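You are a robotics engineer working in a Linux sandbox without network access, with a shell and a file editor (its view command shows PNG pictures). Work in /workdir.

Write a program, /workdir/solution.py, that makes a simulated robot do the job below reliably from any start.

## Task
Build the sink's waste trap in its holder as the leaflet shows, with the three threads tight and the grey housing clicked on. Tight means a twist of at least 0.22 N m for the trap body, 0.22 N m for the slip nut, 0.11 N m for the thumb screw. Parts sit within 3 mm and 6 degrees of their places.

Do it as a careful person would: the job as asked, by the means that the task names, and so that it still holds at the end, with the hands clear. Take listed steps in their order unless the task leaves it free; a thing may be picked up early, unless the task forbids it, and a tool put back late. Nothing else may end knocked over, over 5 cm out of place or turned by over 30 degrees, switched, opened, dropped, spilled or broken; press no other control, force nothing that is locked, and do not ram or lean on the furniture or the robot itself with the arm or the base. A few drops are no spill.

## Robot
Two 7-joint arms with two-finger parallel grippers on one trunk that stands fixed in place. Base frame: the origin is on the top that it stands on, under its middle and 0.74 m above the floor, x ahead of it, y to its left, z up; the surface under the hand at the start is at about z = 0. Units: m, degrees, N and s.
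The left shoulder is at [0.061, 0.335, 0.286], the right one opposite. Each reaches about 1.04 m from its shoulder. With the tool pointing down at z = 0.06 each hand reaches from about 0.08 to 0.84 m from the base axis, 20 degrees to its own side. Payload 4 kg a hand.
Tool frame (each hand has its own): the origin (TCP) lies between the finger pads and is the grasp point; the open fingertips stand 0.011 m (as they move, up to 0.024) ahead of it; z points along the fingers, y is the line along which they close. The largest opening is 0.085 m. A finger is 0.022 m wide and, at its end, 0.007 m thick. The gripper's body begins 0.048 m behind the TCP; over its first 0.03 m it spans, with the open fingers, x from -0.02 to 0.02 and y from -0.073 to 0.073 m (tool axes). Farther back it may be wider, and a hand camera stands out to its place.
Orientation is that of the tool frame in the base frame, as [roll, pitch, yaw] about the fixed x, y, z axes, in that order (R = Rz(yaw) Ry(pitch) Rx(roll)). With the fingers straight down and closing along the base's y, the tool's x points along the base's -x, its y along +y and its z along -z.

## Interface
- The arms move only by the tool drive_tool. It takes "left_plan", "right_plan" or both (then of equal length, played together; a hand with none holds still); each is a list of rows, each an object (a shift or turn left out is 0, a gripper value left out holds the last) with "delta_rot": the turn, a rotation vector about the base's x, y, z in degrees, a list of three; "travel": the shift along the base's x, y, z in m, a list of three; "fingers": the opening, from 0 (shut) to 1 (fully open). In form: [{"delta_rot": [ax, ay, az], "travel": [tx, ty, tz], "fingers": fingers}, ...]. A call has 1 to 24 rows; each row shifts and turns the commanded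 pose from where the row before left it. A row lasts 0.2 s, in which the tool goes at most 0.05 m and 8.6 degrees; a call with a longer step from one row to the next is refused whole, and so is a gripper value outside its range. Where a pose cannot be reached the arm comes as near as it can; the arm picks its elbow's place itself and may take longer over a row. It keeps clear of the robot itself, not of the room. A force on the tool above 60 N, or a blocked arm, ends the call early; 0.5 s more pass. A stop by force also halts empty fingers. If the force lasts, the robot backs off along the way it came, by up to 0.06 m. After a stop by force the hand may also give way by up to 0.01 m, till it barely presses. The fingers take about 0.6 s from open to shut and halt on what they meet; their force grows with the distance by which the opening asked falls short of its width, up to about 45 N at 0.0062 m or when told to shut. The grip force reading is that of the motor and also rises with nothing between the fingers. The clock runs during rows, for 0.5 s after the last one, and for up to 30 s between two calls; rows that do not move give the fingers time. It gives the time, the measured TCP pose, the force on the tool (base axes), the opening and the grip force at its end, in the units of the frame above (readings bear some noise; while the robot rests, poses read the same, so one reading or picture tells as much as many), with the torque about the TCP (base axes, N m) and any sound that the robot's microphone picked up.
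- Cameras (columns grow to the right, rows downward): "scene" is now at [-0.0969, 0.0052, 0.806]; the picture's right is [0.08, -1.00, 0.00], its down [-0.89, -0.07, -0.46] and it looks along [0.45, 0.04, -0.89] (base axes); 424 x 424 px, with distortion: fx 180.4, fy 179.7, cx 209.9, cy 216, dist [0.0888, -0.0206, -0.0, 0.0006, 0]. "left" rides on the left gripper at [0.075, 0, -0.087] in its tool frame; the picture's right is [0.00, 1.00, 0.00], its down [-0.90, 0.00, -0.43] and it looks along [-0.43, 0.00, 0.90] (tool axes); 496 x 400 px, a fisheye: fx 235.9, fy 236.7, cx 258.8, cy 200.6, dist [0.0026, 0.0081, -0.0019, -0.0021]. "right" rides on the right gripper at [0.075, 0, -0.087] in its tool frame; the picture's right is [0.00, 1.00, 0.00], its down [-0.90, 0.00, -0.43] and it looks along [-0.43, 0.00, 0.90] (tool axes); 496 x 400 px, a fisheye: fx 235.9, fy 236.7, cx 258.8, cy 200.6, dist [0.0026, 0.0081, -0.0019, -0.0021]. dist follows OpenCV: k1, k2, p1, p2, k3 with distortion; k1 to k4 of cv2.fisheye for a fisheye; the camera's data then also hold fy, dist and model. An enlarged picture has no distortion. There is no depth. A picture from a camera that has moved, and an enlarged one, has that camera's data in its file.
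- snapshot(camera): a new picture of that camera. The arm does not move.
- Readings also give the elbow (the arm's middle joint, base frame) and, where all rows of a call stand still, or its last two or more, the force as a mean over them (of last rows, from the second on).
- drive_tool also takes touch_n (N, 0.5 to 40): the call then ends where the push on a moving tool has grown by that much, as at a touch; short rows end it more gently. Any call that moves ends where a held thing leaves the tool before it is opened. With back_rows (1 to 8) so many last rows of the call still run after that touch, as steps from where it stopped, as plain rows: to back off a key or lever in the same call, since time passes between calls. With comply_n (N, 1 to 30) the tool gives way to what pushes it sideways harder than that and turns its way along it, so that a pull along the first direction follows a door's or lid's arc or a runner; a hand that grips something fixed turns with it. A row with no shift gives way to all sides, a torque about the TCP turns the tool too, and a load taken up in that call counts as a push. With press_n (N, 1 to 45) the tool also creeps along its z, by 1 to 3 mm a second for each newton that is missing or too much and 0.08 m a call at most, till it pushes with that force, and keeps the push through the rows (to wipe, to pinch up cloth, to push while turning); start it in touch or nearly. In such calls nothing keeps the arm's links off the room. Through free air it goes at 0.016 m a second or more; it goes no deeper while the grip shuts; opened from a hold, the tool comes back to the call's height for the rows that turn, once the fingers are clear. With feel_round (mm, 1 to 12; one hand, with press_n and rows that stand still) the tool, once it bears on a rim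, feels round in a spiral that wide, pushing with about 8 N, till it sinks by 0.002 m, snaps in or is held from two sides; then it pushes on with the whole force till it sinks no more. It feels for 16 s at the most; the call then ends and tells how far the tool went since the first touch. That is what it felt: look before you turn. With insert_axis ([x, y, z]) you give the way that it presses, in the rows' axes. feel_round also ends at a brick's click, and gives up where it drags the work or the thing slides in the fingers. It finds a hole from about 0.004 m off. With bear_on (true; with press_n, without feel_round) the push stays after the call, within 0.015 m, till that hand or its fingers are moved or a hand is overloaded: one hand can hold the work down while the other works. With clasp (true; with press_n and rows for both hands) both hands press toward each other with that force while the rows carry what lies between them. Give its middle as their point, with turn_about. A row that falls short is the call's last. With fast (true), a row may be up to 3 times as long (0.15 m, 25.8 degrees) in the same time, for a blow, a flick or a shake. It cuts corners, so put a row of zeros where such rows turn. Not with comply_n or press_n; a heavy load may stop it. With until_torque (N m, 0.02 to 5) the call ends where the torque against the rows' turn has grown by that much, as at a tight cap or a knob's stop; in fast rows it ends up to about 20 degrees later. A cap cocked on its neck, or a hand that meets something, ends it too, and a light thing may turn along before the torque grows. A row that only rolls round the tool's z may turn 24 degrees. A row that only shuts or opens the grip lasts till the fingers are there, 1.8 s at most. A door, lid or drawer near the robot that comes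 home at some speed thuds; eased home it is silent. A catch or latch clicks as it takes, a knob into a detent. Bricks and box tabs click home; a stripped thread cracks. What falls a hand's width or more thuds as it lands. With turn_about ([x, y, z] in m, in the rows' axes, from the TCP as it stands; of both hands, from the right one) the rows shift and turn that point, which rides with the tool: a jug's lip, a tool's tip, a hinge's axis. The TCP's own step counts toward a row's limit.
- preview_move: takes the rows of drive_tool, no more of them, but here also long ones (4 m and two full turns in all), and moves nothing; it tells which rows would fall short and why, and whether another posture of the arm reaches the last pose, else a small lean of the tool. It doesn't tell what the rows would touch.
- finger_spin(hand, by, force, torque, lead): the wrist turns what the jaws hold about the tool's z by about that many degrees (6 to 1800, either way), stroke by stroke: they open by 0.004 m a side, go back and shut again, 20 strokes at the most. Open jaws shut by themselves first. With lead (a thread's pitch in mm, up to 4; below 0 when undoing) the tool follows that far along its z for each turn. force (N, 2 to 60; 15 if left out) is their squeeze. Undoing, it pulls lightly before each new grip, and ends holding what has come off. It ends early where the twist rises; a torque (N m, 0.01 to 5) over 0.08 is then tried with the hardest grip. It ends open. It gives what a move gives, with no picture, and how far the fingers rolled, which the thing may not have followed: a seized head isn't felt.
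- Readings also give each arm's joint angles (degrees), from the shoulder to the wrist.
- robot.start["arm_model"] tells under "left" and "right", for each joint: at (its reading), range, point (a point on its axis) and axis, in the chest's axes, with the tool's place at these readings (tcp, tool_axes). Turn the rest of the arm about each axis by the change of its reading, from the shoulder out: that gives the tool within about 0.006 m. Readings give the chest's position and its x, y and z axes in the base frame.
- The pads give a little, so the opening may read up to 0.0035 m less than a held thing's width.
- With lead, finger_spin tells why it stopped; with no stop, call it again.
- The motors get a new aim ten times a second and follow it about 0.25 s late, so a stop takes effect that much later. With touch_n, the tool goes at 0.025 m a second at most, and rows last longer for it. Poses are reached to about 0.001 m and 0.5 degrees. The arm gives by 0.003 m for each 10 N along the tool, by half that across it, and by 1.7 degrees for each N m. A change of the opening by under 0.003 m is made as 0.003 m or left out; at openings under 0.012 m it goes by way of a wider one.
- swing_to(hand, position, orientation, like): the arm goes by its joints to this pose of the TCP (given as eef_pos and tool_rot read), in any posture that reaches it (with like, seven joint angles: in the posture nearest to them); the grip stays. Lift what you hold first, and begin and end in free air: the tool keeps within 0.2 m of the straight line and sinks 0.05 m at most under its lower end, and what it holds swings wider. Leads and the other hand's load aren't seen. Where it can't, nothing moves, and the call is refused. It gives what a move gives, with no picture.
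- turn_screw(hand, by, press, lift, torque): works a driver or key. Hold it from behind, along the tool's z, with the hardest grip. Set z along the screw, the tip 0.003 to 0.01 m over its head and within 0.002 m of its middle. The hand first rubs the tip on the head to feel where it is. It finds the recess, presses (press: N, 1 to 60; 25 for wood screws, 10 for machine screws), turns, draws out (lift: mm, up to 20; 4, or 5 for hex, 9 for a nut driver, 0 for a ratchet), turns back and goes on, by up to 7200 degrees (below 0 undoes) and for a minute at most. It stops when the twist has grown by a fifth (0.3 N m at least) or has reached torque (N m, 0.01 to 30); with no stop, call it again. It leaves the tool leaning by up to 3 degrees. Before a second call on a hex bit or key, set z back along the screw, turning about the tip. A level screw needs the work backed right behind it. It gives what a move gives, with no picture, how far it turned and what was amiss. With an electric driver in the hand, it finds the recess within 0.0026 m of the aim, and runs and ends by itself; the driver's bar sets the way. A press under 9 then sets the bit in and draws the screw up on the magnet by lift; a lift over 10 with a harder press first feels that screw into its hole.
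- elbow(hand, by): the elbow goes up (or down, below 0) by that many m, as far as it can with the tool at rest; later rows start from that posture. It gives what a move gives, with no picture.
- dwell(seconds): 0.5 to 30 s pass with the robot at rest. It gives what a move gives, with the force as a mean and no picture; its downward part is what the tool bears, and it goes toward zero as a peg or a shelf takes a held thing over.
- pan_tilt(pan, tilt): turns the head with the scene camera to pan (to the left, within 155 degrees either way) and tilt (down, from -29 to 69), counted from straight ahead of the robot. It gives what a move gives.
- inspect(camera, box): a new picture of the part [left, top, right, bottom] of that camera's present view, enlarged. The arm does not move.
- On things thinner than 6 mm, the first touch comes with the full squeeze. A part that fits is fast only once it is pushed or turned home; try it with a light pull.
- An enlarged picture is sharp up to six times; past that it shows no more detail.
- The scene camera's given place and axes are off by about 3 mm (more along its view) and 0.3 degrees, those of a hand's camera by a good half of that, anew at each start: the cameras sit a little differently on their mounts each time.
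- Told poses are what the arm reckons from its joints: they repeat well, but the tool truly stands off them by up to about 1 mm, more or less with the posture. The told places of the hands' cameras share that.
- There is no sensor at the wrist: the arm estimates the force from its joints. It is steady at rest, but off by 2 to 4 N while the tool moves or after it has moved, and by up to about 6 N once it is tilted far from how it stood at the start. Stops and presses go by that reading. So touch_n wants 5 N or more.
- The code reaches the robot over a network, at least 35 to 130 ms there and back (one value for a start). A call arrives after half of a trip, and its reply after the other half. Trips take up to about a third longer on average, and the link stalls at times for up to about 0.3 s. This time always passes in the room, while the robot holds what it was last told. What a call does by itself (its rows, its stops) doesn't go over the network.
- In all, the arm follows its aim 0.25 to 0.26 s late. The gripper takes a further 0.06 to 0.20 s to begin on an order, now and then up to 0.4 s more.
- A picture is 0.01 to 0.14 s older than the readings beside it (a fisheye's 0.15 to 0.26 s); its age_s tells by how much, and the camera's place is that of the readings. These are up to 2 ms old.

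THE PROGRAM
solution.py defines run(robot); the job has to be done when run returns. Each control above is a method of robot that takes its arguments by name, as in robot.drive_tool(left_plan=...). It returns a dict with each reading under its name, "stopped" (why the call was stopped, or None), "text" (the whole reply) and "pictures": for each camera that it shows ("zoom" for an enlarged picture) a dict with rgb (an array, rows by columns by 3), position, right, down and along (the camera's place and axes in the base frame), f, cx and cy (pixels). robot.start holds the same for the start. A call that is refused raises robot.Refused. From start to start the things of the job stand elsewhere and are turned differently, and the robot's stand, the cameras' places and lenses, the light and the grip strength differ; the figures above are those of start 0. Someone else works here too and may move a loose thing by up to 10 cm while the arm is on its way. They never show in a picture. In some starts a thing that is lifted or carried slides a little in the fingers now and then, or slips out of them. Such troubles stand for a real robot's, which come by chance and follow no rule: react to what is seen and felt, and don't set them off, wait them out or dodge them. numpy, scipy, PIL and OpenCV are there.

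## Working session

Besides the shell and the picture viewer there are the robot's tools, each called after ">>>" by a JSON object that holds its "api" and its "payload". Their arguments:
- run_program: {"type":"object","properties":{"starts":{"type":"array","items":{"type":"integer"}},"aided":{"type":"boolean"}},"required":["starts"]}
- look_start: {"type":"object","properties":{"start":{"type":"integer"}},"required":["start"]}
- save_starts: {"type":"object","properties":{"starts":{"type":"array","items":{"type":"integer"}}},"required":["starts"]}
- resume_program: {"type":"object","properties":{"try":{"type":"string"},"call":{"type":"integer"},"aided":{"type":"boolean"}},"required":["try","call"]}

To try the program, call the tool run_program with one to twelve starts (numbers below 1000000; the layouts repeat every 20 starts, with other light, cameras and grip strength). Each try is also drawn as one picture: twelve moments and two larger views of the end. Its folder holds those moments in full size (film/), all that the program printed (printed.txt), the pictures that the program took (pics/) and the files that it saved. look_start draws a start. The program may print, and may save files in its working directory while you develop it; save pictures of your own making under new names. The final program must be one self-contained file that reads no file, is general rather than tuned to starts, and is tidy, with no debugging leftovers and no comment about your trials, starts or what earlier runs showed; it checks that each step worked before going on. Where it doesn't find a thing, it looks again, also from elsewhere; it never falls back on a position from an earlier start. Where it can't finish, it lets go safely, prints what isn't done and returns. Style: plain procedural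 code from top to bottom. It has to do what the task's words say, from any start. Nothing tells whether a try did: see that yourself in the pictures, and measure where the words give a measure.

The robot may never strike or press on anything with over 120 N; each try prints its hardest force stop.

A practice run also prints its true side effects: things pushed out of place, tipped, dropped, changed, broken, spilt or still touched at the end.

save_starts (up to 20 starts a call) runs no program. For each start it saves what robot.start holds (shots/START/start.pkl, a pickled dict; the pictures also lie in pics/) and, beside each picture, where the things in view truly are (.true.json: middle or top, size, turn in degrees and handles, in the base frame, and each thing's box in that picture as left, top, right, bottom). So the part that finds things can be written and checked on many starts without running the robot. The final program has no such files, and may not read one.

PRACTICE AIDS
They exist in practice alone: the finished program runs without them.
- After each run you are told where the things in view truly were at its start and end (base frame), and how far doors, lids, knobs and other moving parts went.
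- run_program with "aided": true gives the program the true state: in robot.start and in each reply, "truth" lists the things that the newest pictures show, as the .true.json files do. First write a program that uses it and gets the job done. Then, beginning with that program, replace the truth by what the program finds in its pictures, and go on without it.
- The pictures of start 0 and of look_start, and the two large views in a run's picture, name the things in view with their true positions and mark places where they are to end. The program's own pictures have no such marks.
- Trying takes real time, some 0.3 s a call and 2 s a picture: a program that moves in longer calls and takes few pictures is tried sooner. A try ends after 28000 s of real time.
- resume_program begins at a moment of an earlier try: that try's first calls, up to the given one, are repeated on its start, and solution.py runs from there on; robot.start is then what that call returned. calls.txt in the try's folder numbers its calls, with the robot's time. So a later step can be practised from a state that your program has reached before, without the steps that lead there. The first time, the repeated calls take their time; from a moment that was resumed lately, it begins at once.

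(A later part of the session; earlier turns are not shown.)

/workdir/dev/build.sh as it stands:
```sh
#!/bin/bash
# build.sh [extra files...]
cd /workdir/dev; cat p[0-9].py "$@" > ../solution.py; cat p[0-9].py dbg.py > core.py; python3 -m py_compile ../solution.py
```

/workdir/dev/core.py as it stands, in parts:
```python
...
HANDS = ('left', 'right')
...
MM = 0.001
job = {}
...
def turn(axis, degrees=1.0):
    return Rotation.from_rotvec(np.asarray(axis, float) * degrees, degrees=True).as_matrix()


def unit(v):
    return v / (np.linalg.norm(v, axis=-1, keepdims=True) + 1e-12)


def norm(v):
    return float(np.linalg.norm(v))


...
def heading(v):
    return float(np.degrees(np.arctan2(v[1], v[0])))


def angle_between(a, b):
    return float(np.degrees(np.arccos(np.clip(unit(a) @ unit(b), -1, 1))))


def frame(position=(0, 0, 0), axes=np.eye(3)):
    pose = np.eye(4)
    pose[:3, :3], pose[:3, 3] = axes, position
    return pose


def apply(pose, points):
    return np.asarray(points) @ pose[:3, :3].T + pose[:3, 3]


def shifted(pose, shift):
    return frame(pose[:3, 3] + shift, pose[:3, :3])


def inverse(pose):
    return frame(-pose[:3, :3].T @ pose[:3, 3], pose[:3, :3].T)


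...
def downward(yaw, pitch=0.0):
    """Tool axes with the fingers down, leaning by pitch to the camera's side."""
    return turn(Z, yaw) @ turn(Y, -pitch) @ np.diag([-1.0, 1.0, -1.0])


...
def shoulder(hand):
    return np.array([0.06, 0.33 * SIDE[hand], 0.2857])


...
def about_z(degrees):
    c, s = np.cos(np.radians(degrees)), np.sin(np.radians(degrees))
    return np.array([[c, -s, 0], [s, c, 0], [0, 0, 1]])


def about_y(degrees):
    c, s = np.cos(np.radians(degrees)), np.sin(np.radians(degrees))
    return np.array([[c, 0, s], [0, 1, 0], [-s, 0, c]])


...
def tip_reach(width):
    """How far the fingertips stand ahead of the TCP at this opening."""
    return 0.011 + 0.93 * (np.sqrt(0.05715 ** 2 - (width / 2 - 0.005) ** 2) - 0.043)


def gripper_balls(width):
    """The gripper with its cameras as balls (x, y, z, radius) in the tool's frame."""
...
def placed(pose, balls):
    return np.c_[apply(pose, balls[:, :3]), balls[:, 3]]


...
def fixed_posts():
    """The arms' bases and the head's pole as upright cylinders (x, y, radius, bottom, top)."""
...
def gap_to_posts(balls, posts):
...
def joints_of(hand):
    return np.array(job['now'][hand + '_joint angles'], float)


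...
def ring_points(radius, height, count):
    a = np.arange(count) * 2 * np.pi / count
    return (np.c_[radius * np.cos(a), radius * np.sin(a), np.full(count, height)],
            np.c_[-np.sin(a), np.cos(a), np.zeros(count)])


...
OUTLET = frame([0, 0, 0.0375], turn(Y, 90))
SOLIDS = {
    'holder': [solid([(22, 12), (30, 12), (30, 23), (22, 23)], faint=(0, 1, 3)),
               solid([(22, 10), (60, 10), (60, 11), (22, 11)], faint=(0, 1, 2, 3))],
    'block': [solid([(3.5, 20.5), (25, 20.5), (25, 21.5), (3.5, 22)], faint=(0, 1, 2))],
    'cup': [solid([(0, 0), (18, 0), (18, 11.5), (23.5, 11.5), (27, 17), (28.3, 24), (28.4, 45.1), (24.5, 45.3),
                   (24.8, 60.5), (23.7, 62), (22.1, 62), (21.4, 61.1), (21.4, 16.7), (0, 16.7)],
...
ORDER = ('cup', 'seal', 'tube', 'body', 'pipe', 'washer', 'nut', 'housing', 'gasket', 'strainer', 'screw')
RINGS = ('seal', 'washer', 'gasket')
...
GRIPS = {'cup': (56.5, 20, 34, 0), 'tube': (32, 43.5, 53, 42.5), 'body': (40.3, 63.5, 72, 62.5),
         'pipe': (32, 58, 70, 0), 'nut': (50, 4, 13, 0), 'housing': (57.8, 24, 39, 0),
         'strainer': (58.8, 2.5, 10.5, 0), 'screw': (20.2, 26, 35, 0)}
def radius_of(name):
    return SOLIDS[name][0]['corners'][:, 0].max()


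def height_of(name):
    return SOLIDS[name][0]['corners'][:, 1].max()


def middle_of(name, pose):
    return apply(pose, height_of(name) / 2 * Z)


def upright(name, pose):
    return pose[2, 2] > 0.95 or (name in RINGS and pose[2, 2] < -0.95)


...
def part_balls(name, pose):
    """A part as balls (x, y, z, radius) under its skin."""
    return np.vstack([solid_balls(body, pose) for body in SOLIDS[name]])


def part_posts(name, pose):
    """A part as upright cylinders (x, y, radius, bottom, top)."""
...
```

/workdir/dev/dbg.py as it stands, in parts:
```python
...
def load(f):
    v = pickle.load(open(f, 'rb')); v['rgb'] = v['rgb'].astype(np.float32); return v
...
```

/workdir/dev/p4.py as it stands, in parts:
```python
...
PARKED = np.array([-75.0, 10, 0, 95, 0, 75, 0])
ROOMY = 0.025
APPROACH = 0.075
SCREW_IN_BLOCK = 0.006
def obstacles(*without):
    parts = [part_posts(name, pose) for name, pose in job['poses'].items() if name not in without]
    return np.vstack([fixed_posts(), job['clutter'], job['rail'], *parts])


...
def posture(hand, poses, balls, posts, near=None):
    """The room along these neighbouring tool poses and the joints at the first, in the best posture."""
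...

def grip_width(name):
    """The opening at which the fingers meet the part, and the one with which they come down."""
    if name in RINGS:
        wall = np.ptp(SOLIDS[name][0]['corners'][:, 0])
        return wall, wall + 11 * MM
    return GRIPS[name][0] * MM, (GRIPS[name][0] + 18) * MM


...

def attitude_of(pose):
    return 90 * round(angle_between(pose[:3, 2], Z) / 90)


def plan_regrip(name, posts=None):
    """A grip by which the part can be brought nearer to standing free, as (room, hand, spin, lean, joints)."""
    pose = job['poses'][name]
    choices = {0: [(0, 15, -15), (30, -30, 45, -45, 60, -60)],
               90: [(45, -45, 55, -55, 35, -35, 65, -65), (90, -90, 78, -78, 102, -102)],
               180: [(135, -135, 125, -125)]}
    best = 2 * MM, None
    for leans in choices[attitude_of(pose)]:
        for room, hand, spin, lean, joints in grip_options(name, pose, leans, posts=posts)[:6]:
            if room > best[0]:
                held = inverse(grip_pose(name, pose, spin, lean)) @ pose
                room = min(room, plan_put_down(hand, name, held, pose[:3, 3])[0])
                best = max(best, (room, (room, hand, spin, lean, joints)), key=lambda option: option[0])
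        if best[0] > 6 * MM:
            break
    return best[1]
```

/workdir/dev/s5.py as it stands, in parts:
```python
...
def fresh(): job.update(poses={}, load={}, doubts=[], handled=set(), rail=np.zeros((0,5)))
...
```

```bash
cd /workdir/dev; python3 - <<'E'
s=open('p4.py').read()
a=s.index('def grip_width')
s=s[:a]+'''def attitude_of(pose):
    """Whether a part stands (0), lies (90) or is upside down (180)."""
    return 90 * round(angle_between(pose[:3, 2], Z) / 90)


def opening_for(width):
    return width + (11 * MM if width < 0.01 else 18 * MM)


def pinch(point, width, axes, beyond=8 * MM):
    """The tool's pose with its fingertips that far beyond a point, but clear of the table."""
    tool = frame(point + (beyond - tip_reach(width)) * axes[:, 2], axes)
    lowest = apply(tool, tip_reach(width) * Z)[2] - 11 * MM * abs(axes[2, 0])
    return shifted(tool, max(0, 2 * MM - lowest) * Z)


def grips_on(name, pose, pitch):
    """The grips on a part with the tool leaning by pitch, as (tool pose, width)."""
    if name in RINGS:
        wall = np.ptp(SOLIDS[name][0]['corners'][:, 0])
        for yaw in range(0, 360, 15):
            axes = downward(yaw, pitch)
            tips = pose[:3, 3] + (radius_of(name) - wall / 2) * axes[:, 1] + (0.5 * MM + 8 * MM * abs(axes[2, 0])) * Z
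            yield frame(tips - tip_reach(wall) * axes[:, 2], axes), wall
        return
    width, deep, height, ledge = np.array(GRIPS[name]) * MM
    axis, lying = pose[:3, 2], attitude_of(pose) == 90
    for yaw in heading(axis) + np.array([0, 180]) if lying else range(0, 360, 15):
        axes = downward(yaw, pitch)
        along = axis @ axes
        if along[2] < -0.99:
            yield pinch(apply(pose, deep * Z), width, axes, 0), width
        elif along[2] < 0.25 or not lying:
            clear = ledge + 11 * MM * abs(along[0]) + 8 * MM * max(0, -along[2])
            yield pinch(apply(pose, max(height, clear) * Z), width, axes), width
        if lying and abs(pitch) <= 25 and name == 'body':
            yield pinch(apply(pose @ OUTLET, 0.049 * Z), 0.031, downward(yaw + 90, pitch)), 0.031
        elif lying and abs(pitch) <= 25 and height_of(name) < 0.065:
            yield pinch(middle_of(name, pose), height_of(name), downward(yaw + 90, pitch)), height_of(name)


def backed(tool, by=APPROACH):
    """The pose from which the hand comes in: back along the fingers, and mostly up."""
    return shifted(tool, by * unit(Z - tool[:3, 2]))


def grip_options(name, pose, pitches, posts, hands=HANDS, wanted=lambda held: True):
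    """The grips that can be reached, the best first; pitches are listed from the most welcome on."""
    if name in RINGS:
        posts = posts[posts[:, 4] > pose[2, 3] + 2 * MM]
    options = []
    for rank, pitch in enumerate(pitches):
        for tool, width in [*grips_on(name, pose, pitch), *(grips_on(name, pose, -pitch) if pitch else ())]:
            balls, held = gripper_balls(opening_for(width)), inverse(tool) @ pose
            way_in = [backed(tool), backed(tool, APPROACH / 2), tool]
            lifted = np.vstack([part_balls(name, way @ held) for way in way_in[:2]])
            if not wanted(held) or min(gap_to_posts(placed(tool, balls), posts), gap_to_posts(lifted, fixed_posts())) < 0:
                continue
            for hand in hands:
                room, joints = posture(hand, way_in, balls, posts, joints_of(hand))
                stretch = norm((pose[:3, 3] - shoulder(hand))[:2])
                if room > 1.5 * MM:
                    merit = min(room, 0.018) + 0.1 * room - 0.005 * rank - 0.01 * abs(stretch - 0.35)
                    options.append({'hand': hand, 'held': held, 'width': width, 'joints': joints, 'room': room,
                                    'merit': merit - 1e-5 * abs(joints[6] - 90)})
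        if any(option['room'] > 0.015 for option in options):
            break
    return sorted(options, key=lambda option: -option['merit'])


def lean_of(held):
    """The angle between a held part's axis and the way back along the tool."""
    return angle_between(held[:3, 2], -Z)


def direct_grips(name, pose, posts, hands=HANDS):
    """The grips with which a part can go into the trap."""
    if attitude_of(pose) or (name == 'screw' and pose[2, 3] < 0):
        return []
    return grip_options(name, pose, (0, 15), posts, hands)


def righting_grips(name, pose, posts):
    """The grips with which a part can be stood upright."""
    pitches = (45, 35, 25, 55) if attitude_of(pose) else (0, 15, 30, 45, 60)
    return grip_options(name, pose, pitches, posts, wanted=lambda held: lean_of(held) < 70)


def shifting_grips(name, pose, posts):
    """The grips with which a part can only be laid down elsewhere."""
    pitches = {0: (), 90: (0, 12, 25), 180: (45, 55)}[attitude_of(pose)]
    return grip_options(name, pose, pitches, posts)


def site_posts():
    """The room that the finished trap needs, with the circle that its outlet sweeps."""
    x, y, _ = job['poses']['holder'][:3, 3]
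    return np.array([(x, y, 0.03, 0, 0.225), (x, y, 0.066, 0.082, 0.122)])


def free_spots(near, posts):
    """Places in front of the robot where a part could be put down, the best first."""
    spots = np.array([(x, y, 0.0) for x in np.arange(0.17, 0.5, 0.02) for y in np.arange(-0.35, 0.56, 0.02)])
    posts = posts[posts[:, 0] < 0.62]
    room = (np.hypot(spots[:, :1] - posts[:, 0], spots[:, 1:2] - posts[:, 1]) - posts[:, 2]).min(1)
    merit = np.minimum(room, 0.09) - 0.05 * np.linalg.norm(spots - near, axis=1)
    chosen = []
    for k in np.argsort(-merit):
        if room[k] > 0.04 and all(norm(spots[k] - spot) > 0.07 for spot in chosen):
            chosen.append(spots[k])
    return chosen[:8]


def put_down_option(grip, name, targets, posts, rise=0.04, enough=0.8 * ROOMY):
    """The roomiest of these poses for a part that is held this way, as (room, pose, joints above it)."""
    hand, opened = grip['hand'], gripper_balls(opening_for(grip['width']))
    balls = np.vstack([opened, part_balls(name, grip['held'])])
    best = -1.0, None, None
    for target in targets:
        tool = target @ inverse(grip['held'])
        if tool[2, 2] > -0.3 or gap_to_posts(placed(tool, balls), posts) <= best[0]:
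            continue
        room, joints = posture(hand, [shifted(tool, rise * Z), tool], balls, posts, joints_of(hand))
        room = min(room, posture(hand, [tool, backed(tool)], opened, posts)[0])
        if room > best[0]:
            best = room, target, joints
        if room > enough:
            break
    return best


def resting_pose(name, attitude, spot, yaw, roll=0.0):
    """A part over a spot of the table: standing (0), lying (90) or upside down (180)."""
    axes = about_z(yaw) @ about_y(attitude) @ about_z(roll)
    rise = radius_of(name) if attitude == 90 else height_of(name) / 2
    return frame(np.asarray(spot) + rise * Z - height_of(name) / 2 * axes[:, 2], axes)


def on_table(name, axes, spot):
    """The pose in which a part that is turned this way touches the table at a spot."""
    pose = frame(spot - height_of(name) / 2 * axes[:, 2], axes)
    rims = [apply(pose @ body['pose'], ring_points(r, z, 24)[0]) for body in SOLIDS[name] for r, z in body['corners']]
    return shifted(pose, -np.vstack(rims)[:, 2].min() * Z)


def plan_put_down(grip, name, near):
    """Where a held part can be put: upright if the grip allows, the screw in its block, or else lying."""
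    lean, back = lean_of(grip['held']), unit(-grip['held'][2, :3] * [1, 1, 0])
    attitude = 0 if lean < 74 else 90 if lean < 115 else 75
    turned = [about_z(yaw) @ turn(np.cross(back, Z), attitude) for yaw in range(0, 360, 30)]
    if name == 'screw' and attitude == 0:
        hole = job['poses']['block'][:3, 3] + SCREW_IN_BLOCK * Z
        return put_down_option(grip, name, [frame(hole, a) for a in turned], obstacles(name, 'block'), 0.05)
    posts = np.vstack([obstacles(name), site_posts()])
    targets = (on_table(name, axes, spot) for spot in free_spots(near, posts) for axes in turned)
    if attitude == 90:
        targets = (t for t in targets if any(g['room'] > 0.015 for g in righting_grips(name, t, posts)))
    return put_down_option(grip, name, targets, posts)


def plan_regrip(name, posts):
    """The grip by which a part is best brought nearer to standing free; None if there is none."""
    pose, best = job['poses'][name], (2 * MM, None)
    for grips in (righting_grips, shifting_grips):
        for grip in grips(name, pose, posts)[:6]:
            if grip['room'] > best[0] + 3 * MM * bool(best[1]):
                room = min(grip['room'], plan_put_down(grip, name, pose[:3, 3])[0])
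                best = max(best, (room, dict(grip, room=room)), key=lambda option: option[0])
        if best[0] > 6 * MM:
            break
    return best[1]


def ease_of(name, posts):
    """The room that the best way of taking a part has among these obstacles."""
    grips = direct_grips(name, job['poses'][name], posts)[:1] or [plan_regrip(name, posts)]
    return grips[0]['room'] if grips[0] else 0.0


def shut_in(name):
    """Whether the growing trap would hit a loose part or keep the hands from it."""
    pose, earlier = job['poses'][name], ORDER[:ORDER.index(name) + 1]
    if name in RINGS or norm((pose[:3, 3] - job['poses']['holder'][:3, 3])[:2]) > 0.22:
        return False
    if gap_to_posts(part_balls(name, pose), site_posts()) < 6 * MM:
        return True
    later = ease_of(name, np.vstack([obstacles(*earlier), site_posts()]))
    return later < 6 * MM and ease_of(name, obstacles(name)) > later + MM
'''
open('p4.py','w').write(s)
E
cat > t3.py <<'E'
from s5 import *
def setup(s):
    P, C, R = pickle.load(open(f'/tmp/found{s}.pkl', 'rb')); fresh(); job.update(poses=P, clutter=C, rail=R, now={})
    for h in HANDS: job['now'][h + '_joint angles'] = PARKED.tolist()
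SEAT = {'cup': 12, 'seal': 57.3, 'tube': 37, 'body': 61, 'pipe': 97, 'washer': 143, 'nut': 129, 'housing': 175, 'gasket': 217.4, 'strainer': 213, 'screw': 199.5}
def sim_regrip(n, out, tag=''):
    p = job['poses'][n]; g = plan_regrip(n, obstacles(n))
    if not g: out.append(f'{tag}{n}:FAIL'); return False
    tg = plan_put_down(g, n, p[:3, 3])[1]; job['poses'][n] = tg
    out.append(f"{tag}{n}:{g['hand'][0]}{g['room']*1000:.0f} w{g['width']*1000:.0f} lean{lean_of(g['held']):.0f}->{attitude_of(tg)}"); return True
if __name__ == '__main__':
  for s in map(int, sys.argv[1:]):
    setup(s); out = []; t0 = time.time()
    for k, n in enumerate(ORDER):
        if n in ('cup', 'body'):
            for m in ORDER[3 if n == 'cup' else 4:][:1 if n == 'cup' else 99]:
                if shut_in(m): sim_regrip(m, out, '*')
        for _ in range(3):
            o = direct_grips(n, job['poses'][n], obstacles(n))
            if o or not sim_regrip(n, out): break
        if o and (o[0]['room'] < 0.012 or lean_of(o[0]['held']) > 5): out.append(f"{n}:{o[0]['hand'][0]}{o[0]['room']*1000:.0f}/{lean_of(o[0]['held']):.0f}")
        job['poses'][n] = frame(job['poses']['holder'][:3, 3] + SEAT[n] * MM * Z, about_z(-90))
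    print(s, round(time.time() - t0, 1), ' | '.join(out), flush=True)
E
./build.sh dbg.py e28.py; export OMP_NUM_THREADS=1; python3 t3.py $(seq 100 109) > /tmp/a.txt 2>&1 & python3 t3.py $(seq 110 119) > /tmp/b.txt 2>&1; wait; cat /tmp/a.txt /tmp/b.txt
```

```text
100 8.9 body:l25 w40 lean90->90 | body:r21 w40 lean45->0 | screw:r21 w20 lean45->0 | screw:r12/0
101 4.1 body:l22 w40 lean65->0 | housing:r25/15 | screw:l20 w20 lean45->0 | screw:l8/0
102 7.8 *pipe:r25 w32 lean0->0 | body:r23 w40 lean65->0 | screw:r15 w20 lean55->0 | screw:r12/0
103 5.8 body:l25 w40 lean45->0 | pipe:r25/15 | nut:l16/15 | strainer:r25/15 | screw:l23 w20 lean45->0 | screw:r12/0
104 7.1 body:r17 w40 lean65->0 | screw:r21 w20 lean55->0 | screw:r12/0
105 9.1 body:r22 w31 lean90->90 | body:r23 w40 lean65->0 | pipe:l18 w32 lean30->0 | pipe:l23/15 | housing:r25/15 | strainer:r23/15 | screw:r8 w20 lean65->0 | screw:r11/15
106 4.1 body:FAIL | screw:l19 w20 lean45->0 | screw:r12/0
107 5.1 body:r25 w40 lean45->0 | housing:r21/15 | strainer:r14/15 | screw:r17 w20 lean55->0 | screw:l7/0
108 11.0 *pipe:r25 w32 lean0->0 | body:r24 w31 lean90->90 | body:r19 w40 lean65->0 | housing:l8/15 | screw:r11 w41 lean90->90 | screw:r21 w20 lean45->0 | screw:r12/0
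109 24.8 *body:r11 w40 lean90->90 | body:r21 w40 lean45->0 | pipe:l22/15 | housing:r25/15 | screw:l22 w41 lean90->90 | screw:r17 w20 lean55->0 | screw:r12/0
110 6.0 cup:l25/15 | body:r17 w40 lean55->0 | screw:l16 w20 lean55->0 | screw:r12/0
111 5.3 *body:r20 w40 lean45->0 | screw:r25 w41 lean90->90 | screw:r25 w20 lean45->0 | screw:r12/0
112 14.6 cup:l23/15 | body:r25 w40 lean91->90 | body:r19 w40 lean55->0 | housing:l20/15 | screw:r22 w20 lean90->90 | screw:l21 w20 lean45->0 | screw:l7/0
113 5.9 body:l12 w40 lean65->0 | nut:r19/15 | screw:r20 w20 lean45->0 | screw:r12/0
114 7.6 tube:l25/15 | *pipe:r25 w32 lean0->0 | body:r22 w31 lean90->90 | body:r22 w40 lean65->0 | screw:r23 w41 lean90->90 | screw:l21 w20 lean45->0 | screw:r12/0
115 6.5 body:r14 w40 lean65->0 | nut:r15 w50 lean30->0 | screw:l13 w20 lean55->0 | screw:r12/0
116 5.9 body:l25 w40 lean65->0 | screw:l22 w20 lean90->90 | screw:l21 w20 lean55->0 | screw:r12/0
117 5.8 body:r16 w40 lean45->0 | screw:l20 w20 lean45->0 | screw:r12/0
118 10.1 *body:r21 w31 lean90->90 | body:l21 w40 lean55->0 | pipe:r25/15 | housing:l19 w58 lean30->0 | housing:l22/15 | strainer:l22/15 | screw:l12 w20 lean35->0 | screw:r11/15
119 5.9 body:l25 w40 lean45->0 | screw:r21 w20 lean45->0 | screw:r12/0
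```

```bash
cd /workdir/dev; cat > t4.py <<'E'
from t3 import *
for s, n in [a.split(':') for a in sys.argv[1:]]:
    setup(int(s)); p = job['poses'][n]; print(s, n, middle_of(n, p).round(3), 'axis', round(heading(p[:3, 2])), 'outlet', p[:3,0].round(2), 'holder', job['poses']['holder'][:2, 3].round(3))
    posts = obstacles(n)
    for pitch in (0, 12, -12, 25, -25, 45, -45):
        for t, w in grips_on(n, p, pitch):
            balls = gripper_balls(opening_for(w))
            g = {k: gap_to_posts(placed(t, balls), v) for k, v in [('fix', fixed_posts()), ('clut', job['clutter']), ('rail', job['rail'])] + [(k, part_posts(k, q)) for k, q in job['poses'].items() if k != n]}
            k = min(g, key=g.get); way = [backed(t), t]
            print(f'   {pitch} w{w*1000:.0f} {k} {g[k]*1000:.0f}', [(h[0], round(posture(h, way, balls, posts, PARKED)[0] * 1000)) for h in HANDS])
E
OMP_NUM_THREADS=1 python3 t4.py 106:body; python3 -c "
import cv2
cv2.imwrite('/tmp/m.png',cv2.imread('/tmp/cl106.png')[100:560,350:950])"
```

```text
106 body [ 0.274 -0.041  0.028] axis -54 outlet [ 0.81  0.58 -0.05] holder [ 0.352 -0.049]
   0 w40 holder -0 [('l', 0), ('r', 0)]
   0 w31 holder -3 [('l', -3), ('r', -3)]
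   0 w40 holder -0 [('l', 0), ('r', 0)]
   0 w31 holder -3 [('l', -3), ('r', -3)]
   12 w40 holder 0 [('l', 0), ('r', 0)]
   12 w31 holder -3 [('l', -3), ('r', -3)]
   12 w40 holder -2 [('l', -2), ('r', -2)]
   12 w31 holder -4 [('l', -4), ('r', -4)]
   -12 w40 holder -2 [('l', -2), ('r', -2)]
   -12 w31 holder -4 [('l', -4), ('r', -4)]
   -12 w40 holder 0 [('l', 0), ('r', 0)]
   -12 w31 holder -3 [('l', -3), ('r', -3)]
   25 w31 holder -3 [('l', -3), ('r', -3)]
   25 w40 holder -3 [('l', -3), ('r', -3)]
   25 w31 holder -6 [('l', -6), ('r', -6)]
   -25 w40 holder -3 [('l', -3), ('r', -3)]
   -25 w31 holder -6 [('l', -6), ('r', -6)]
   -25 w31 holder -3 [('l', -3), ('r', -3)]
   45 w40 holder -5 [('l', -1000), ('r', -5)]
   -45 w40 holder -5 [('l', -1000), ('r', -5)]
```

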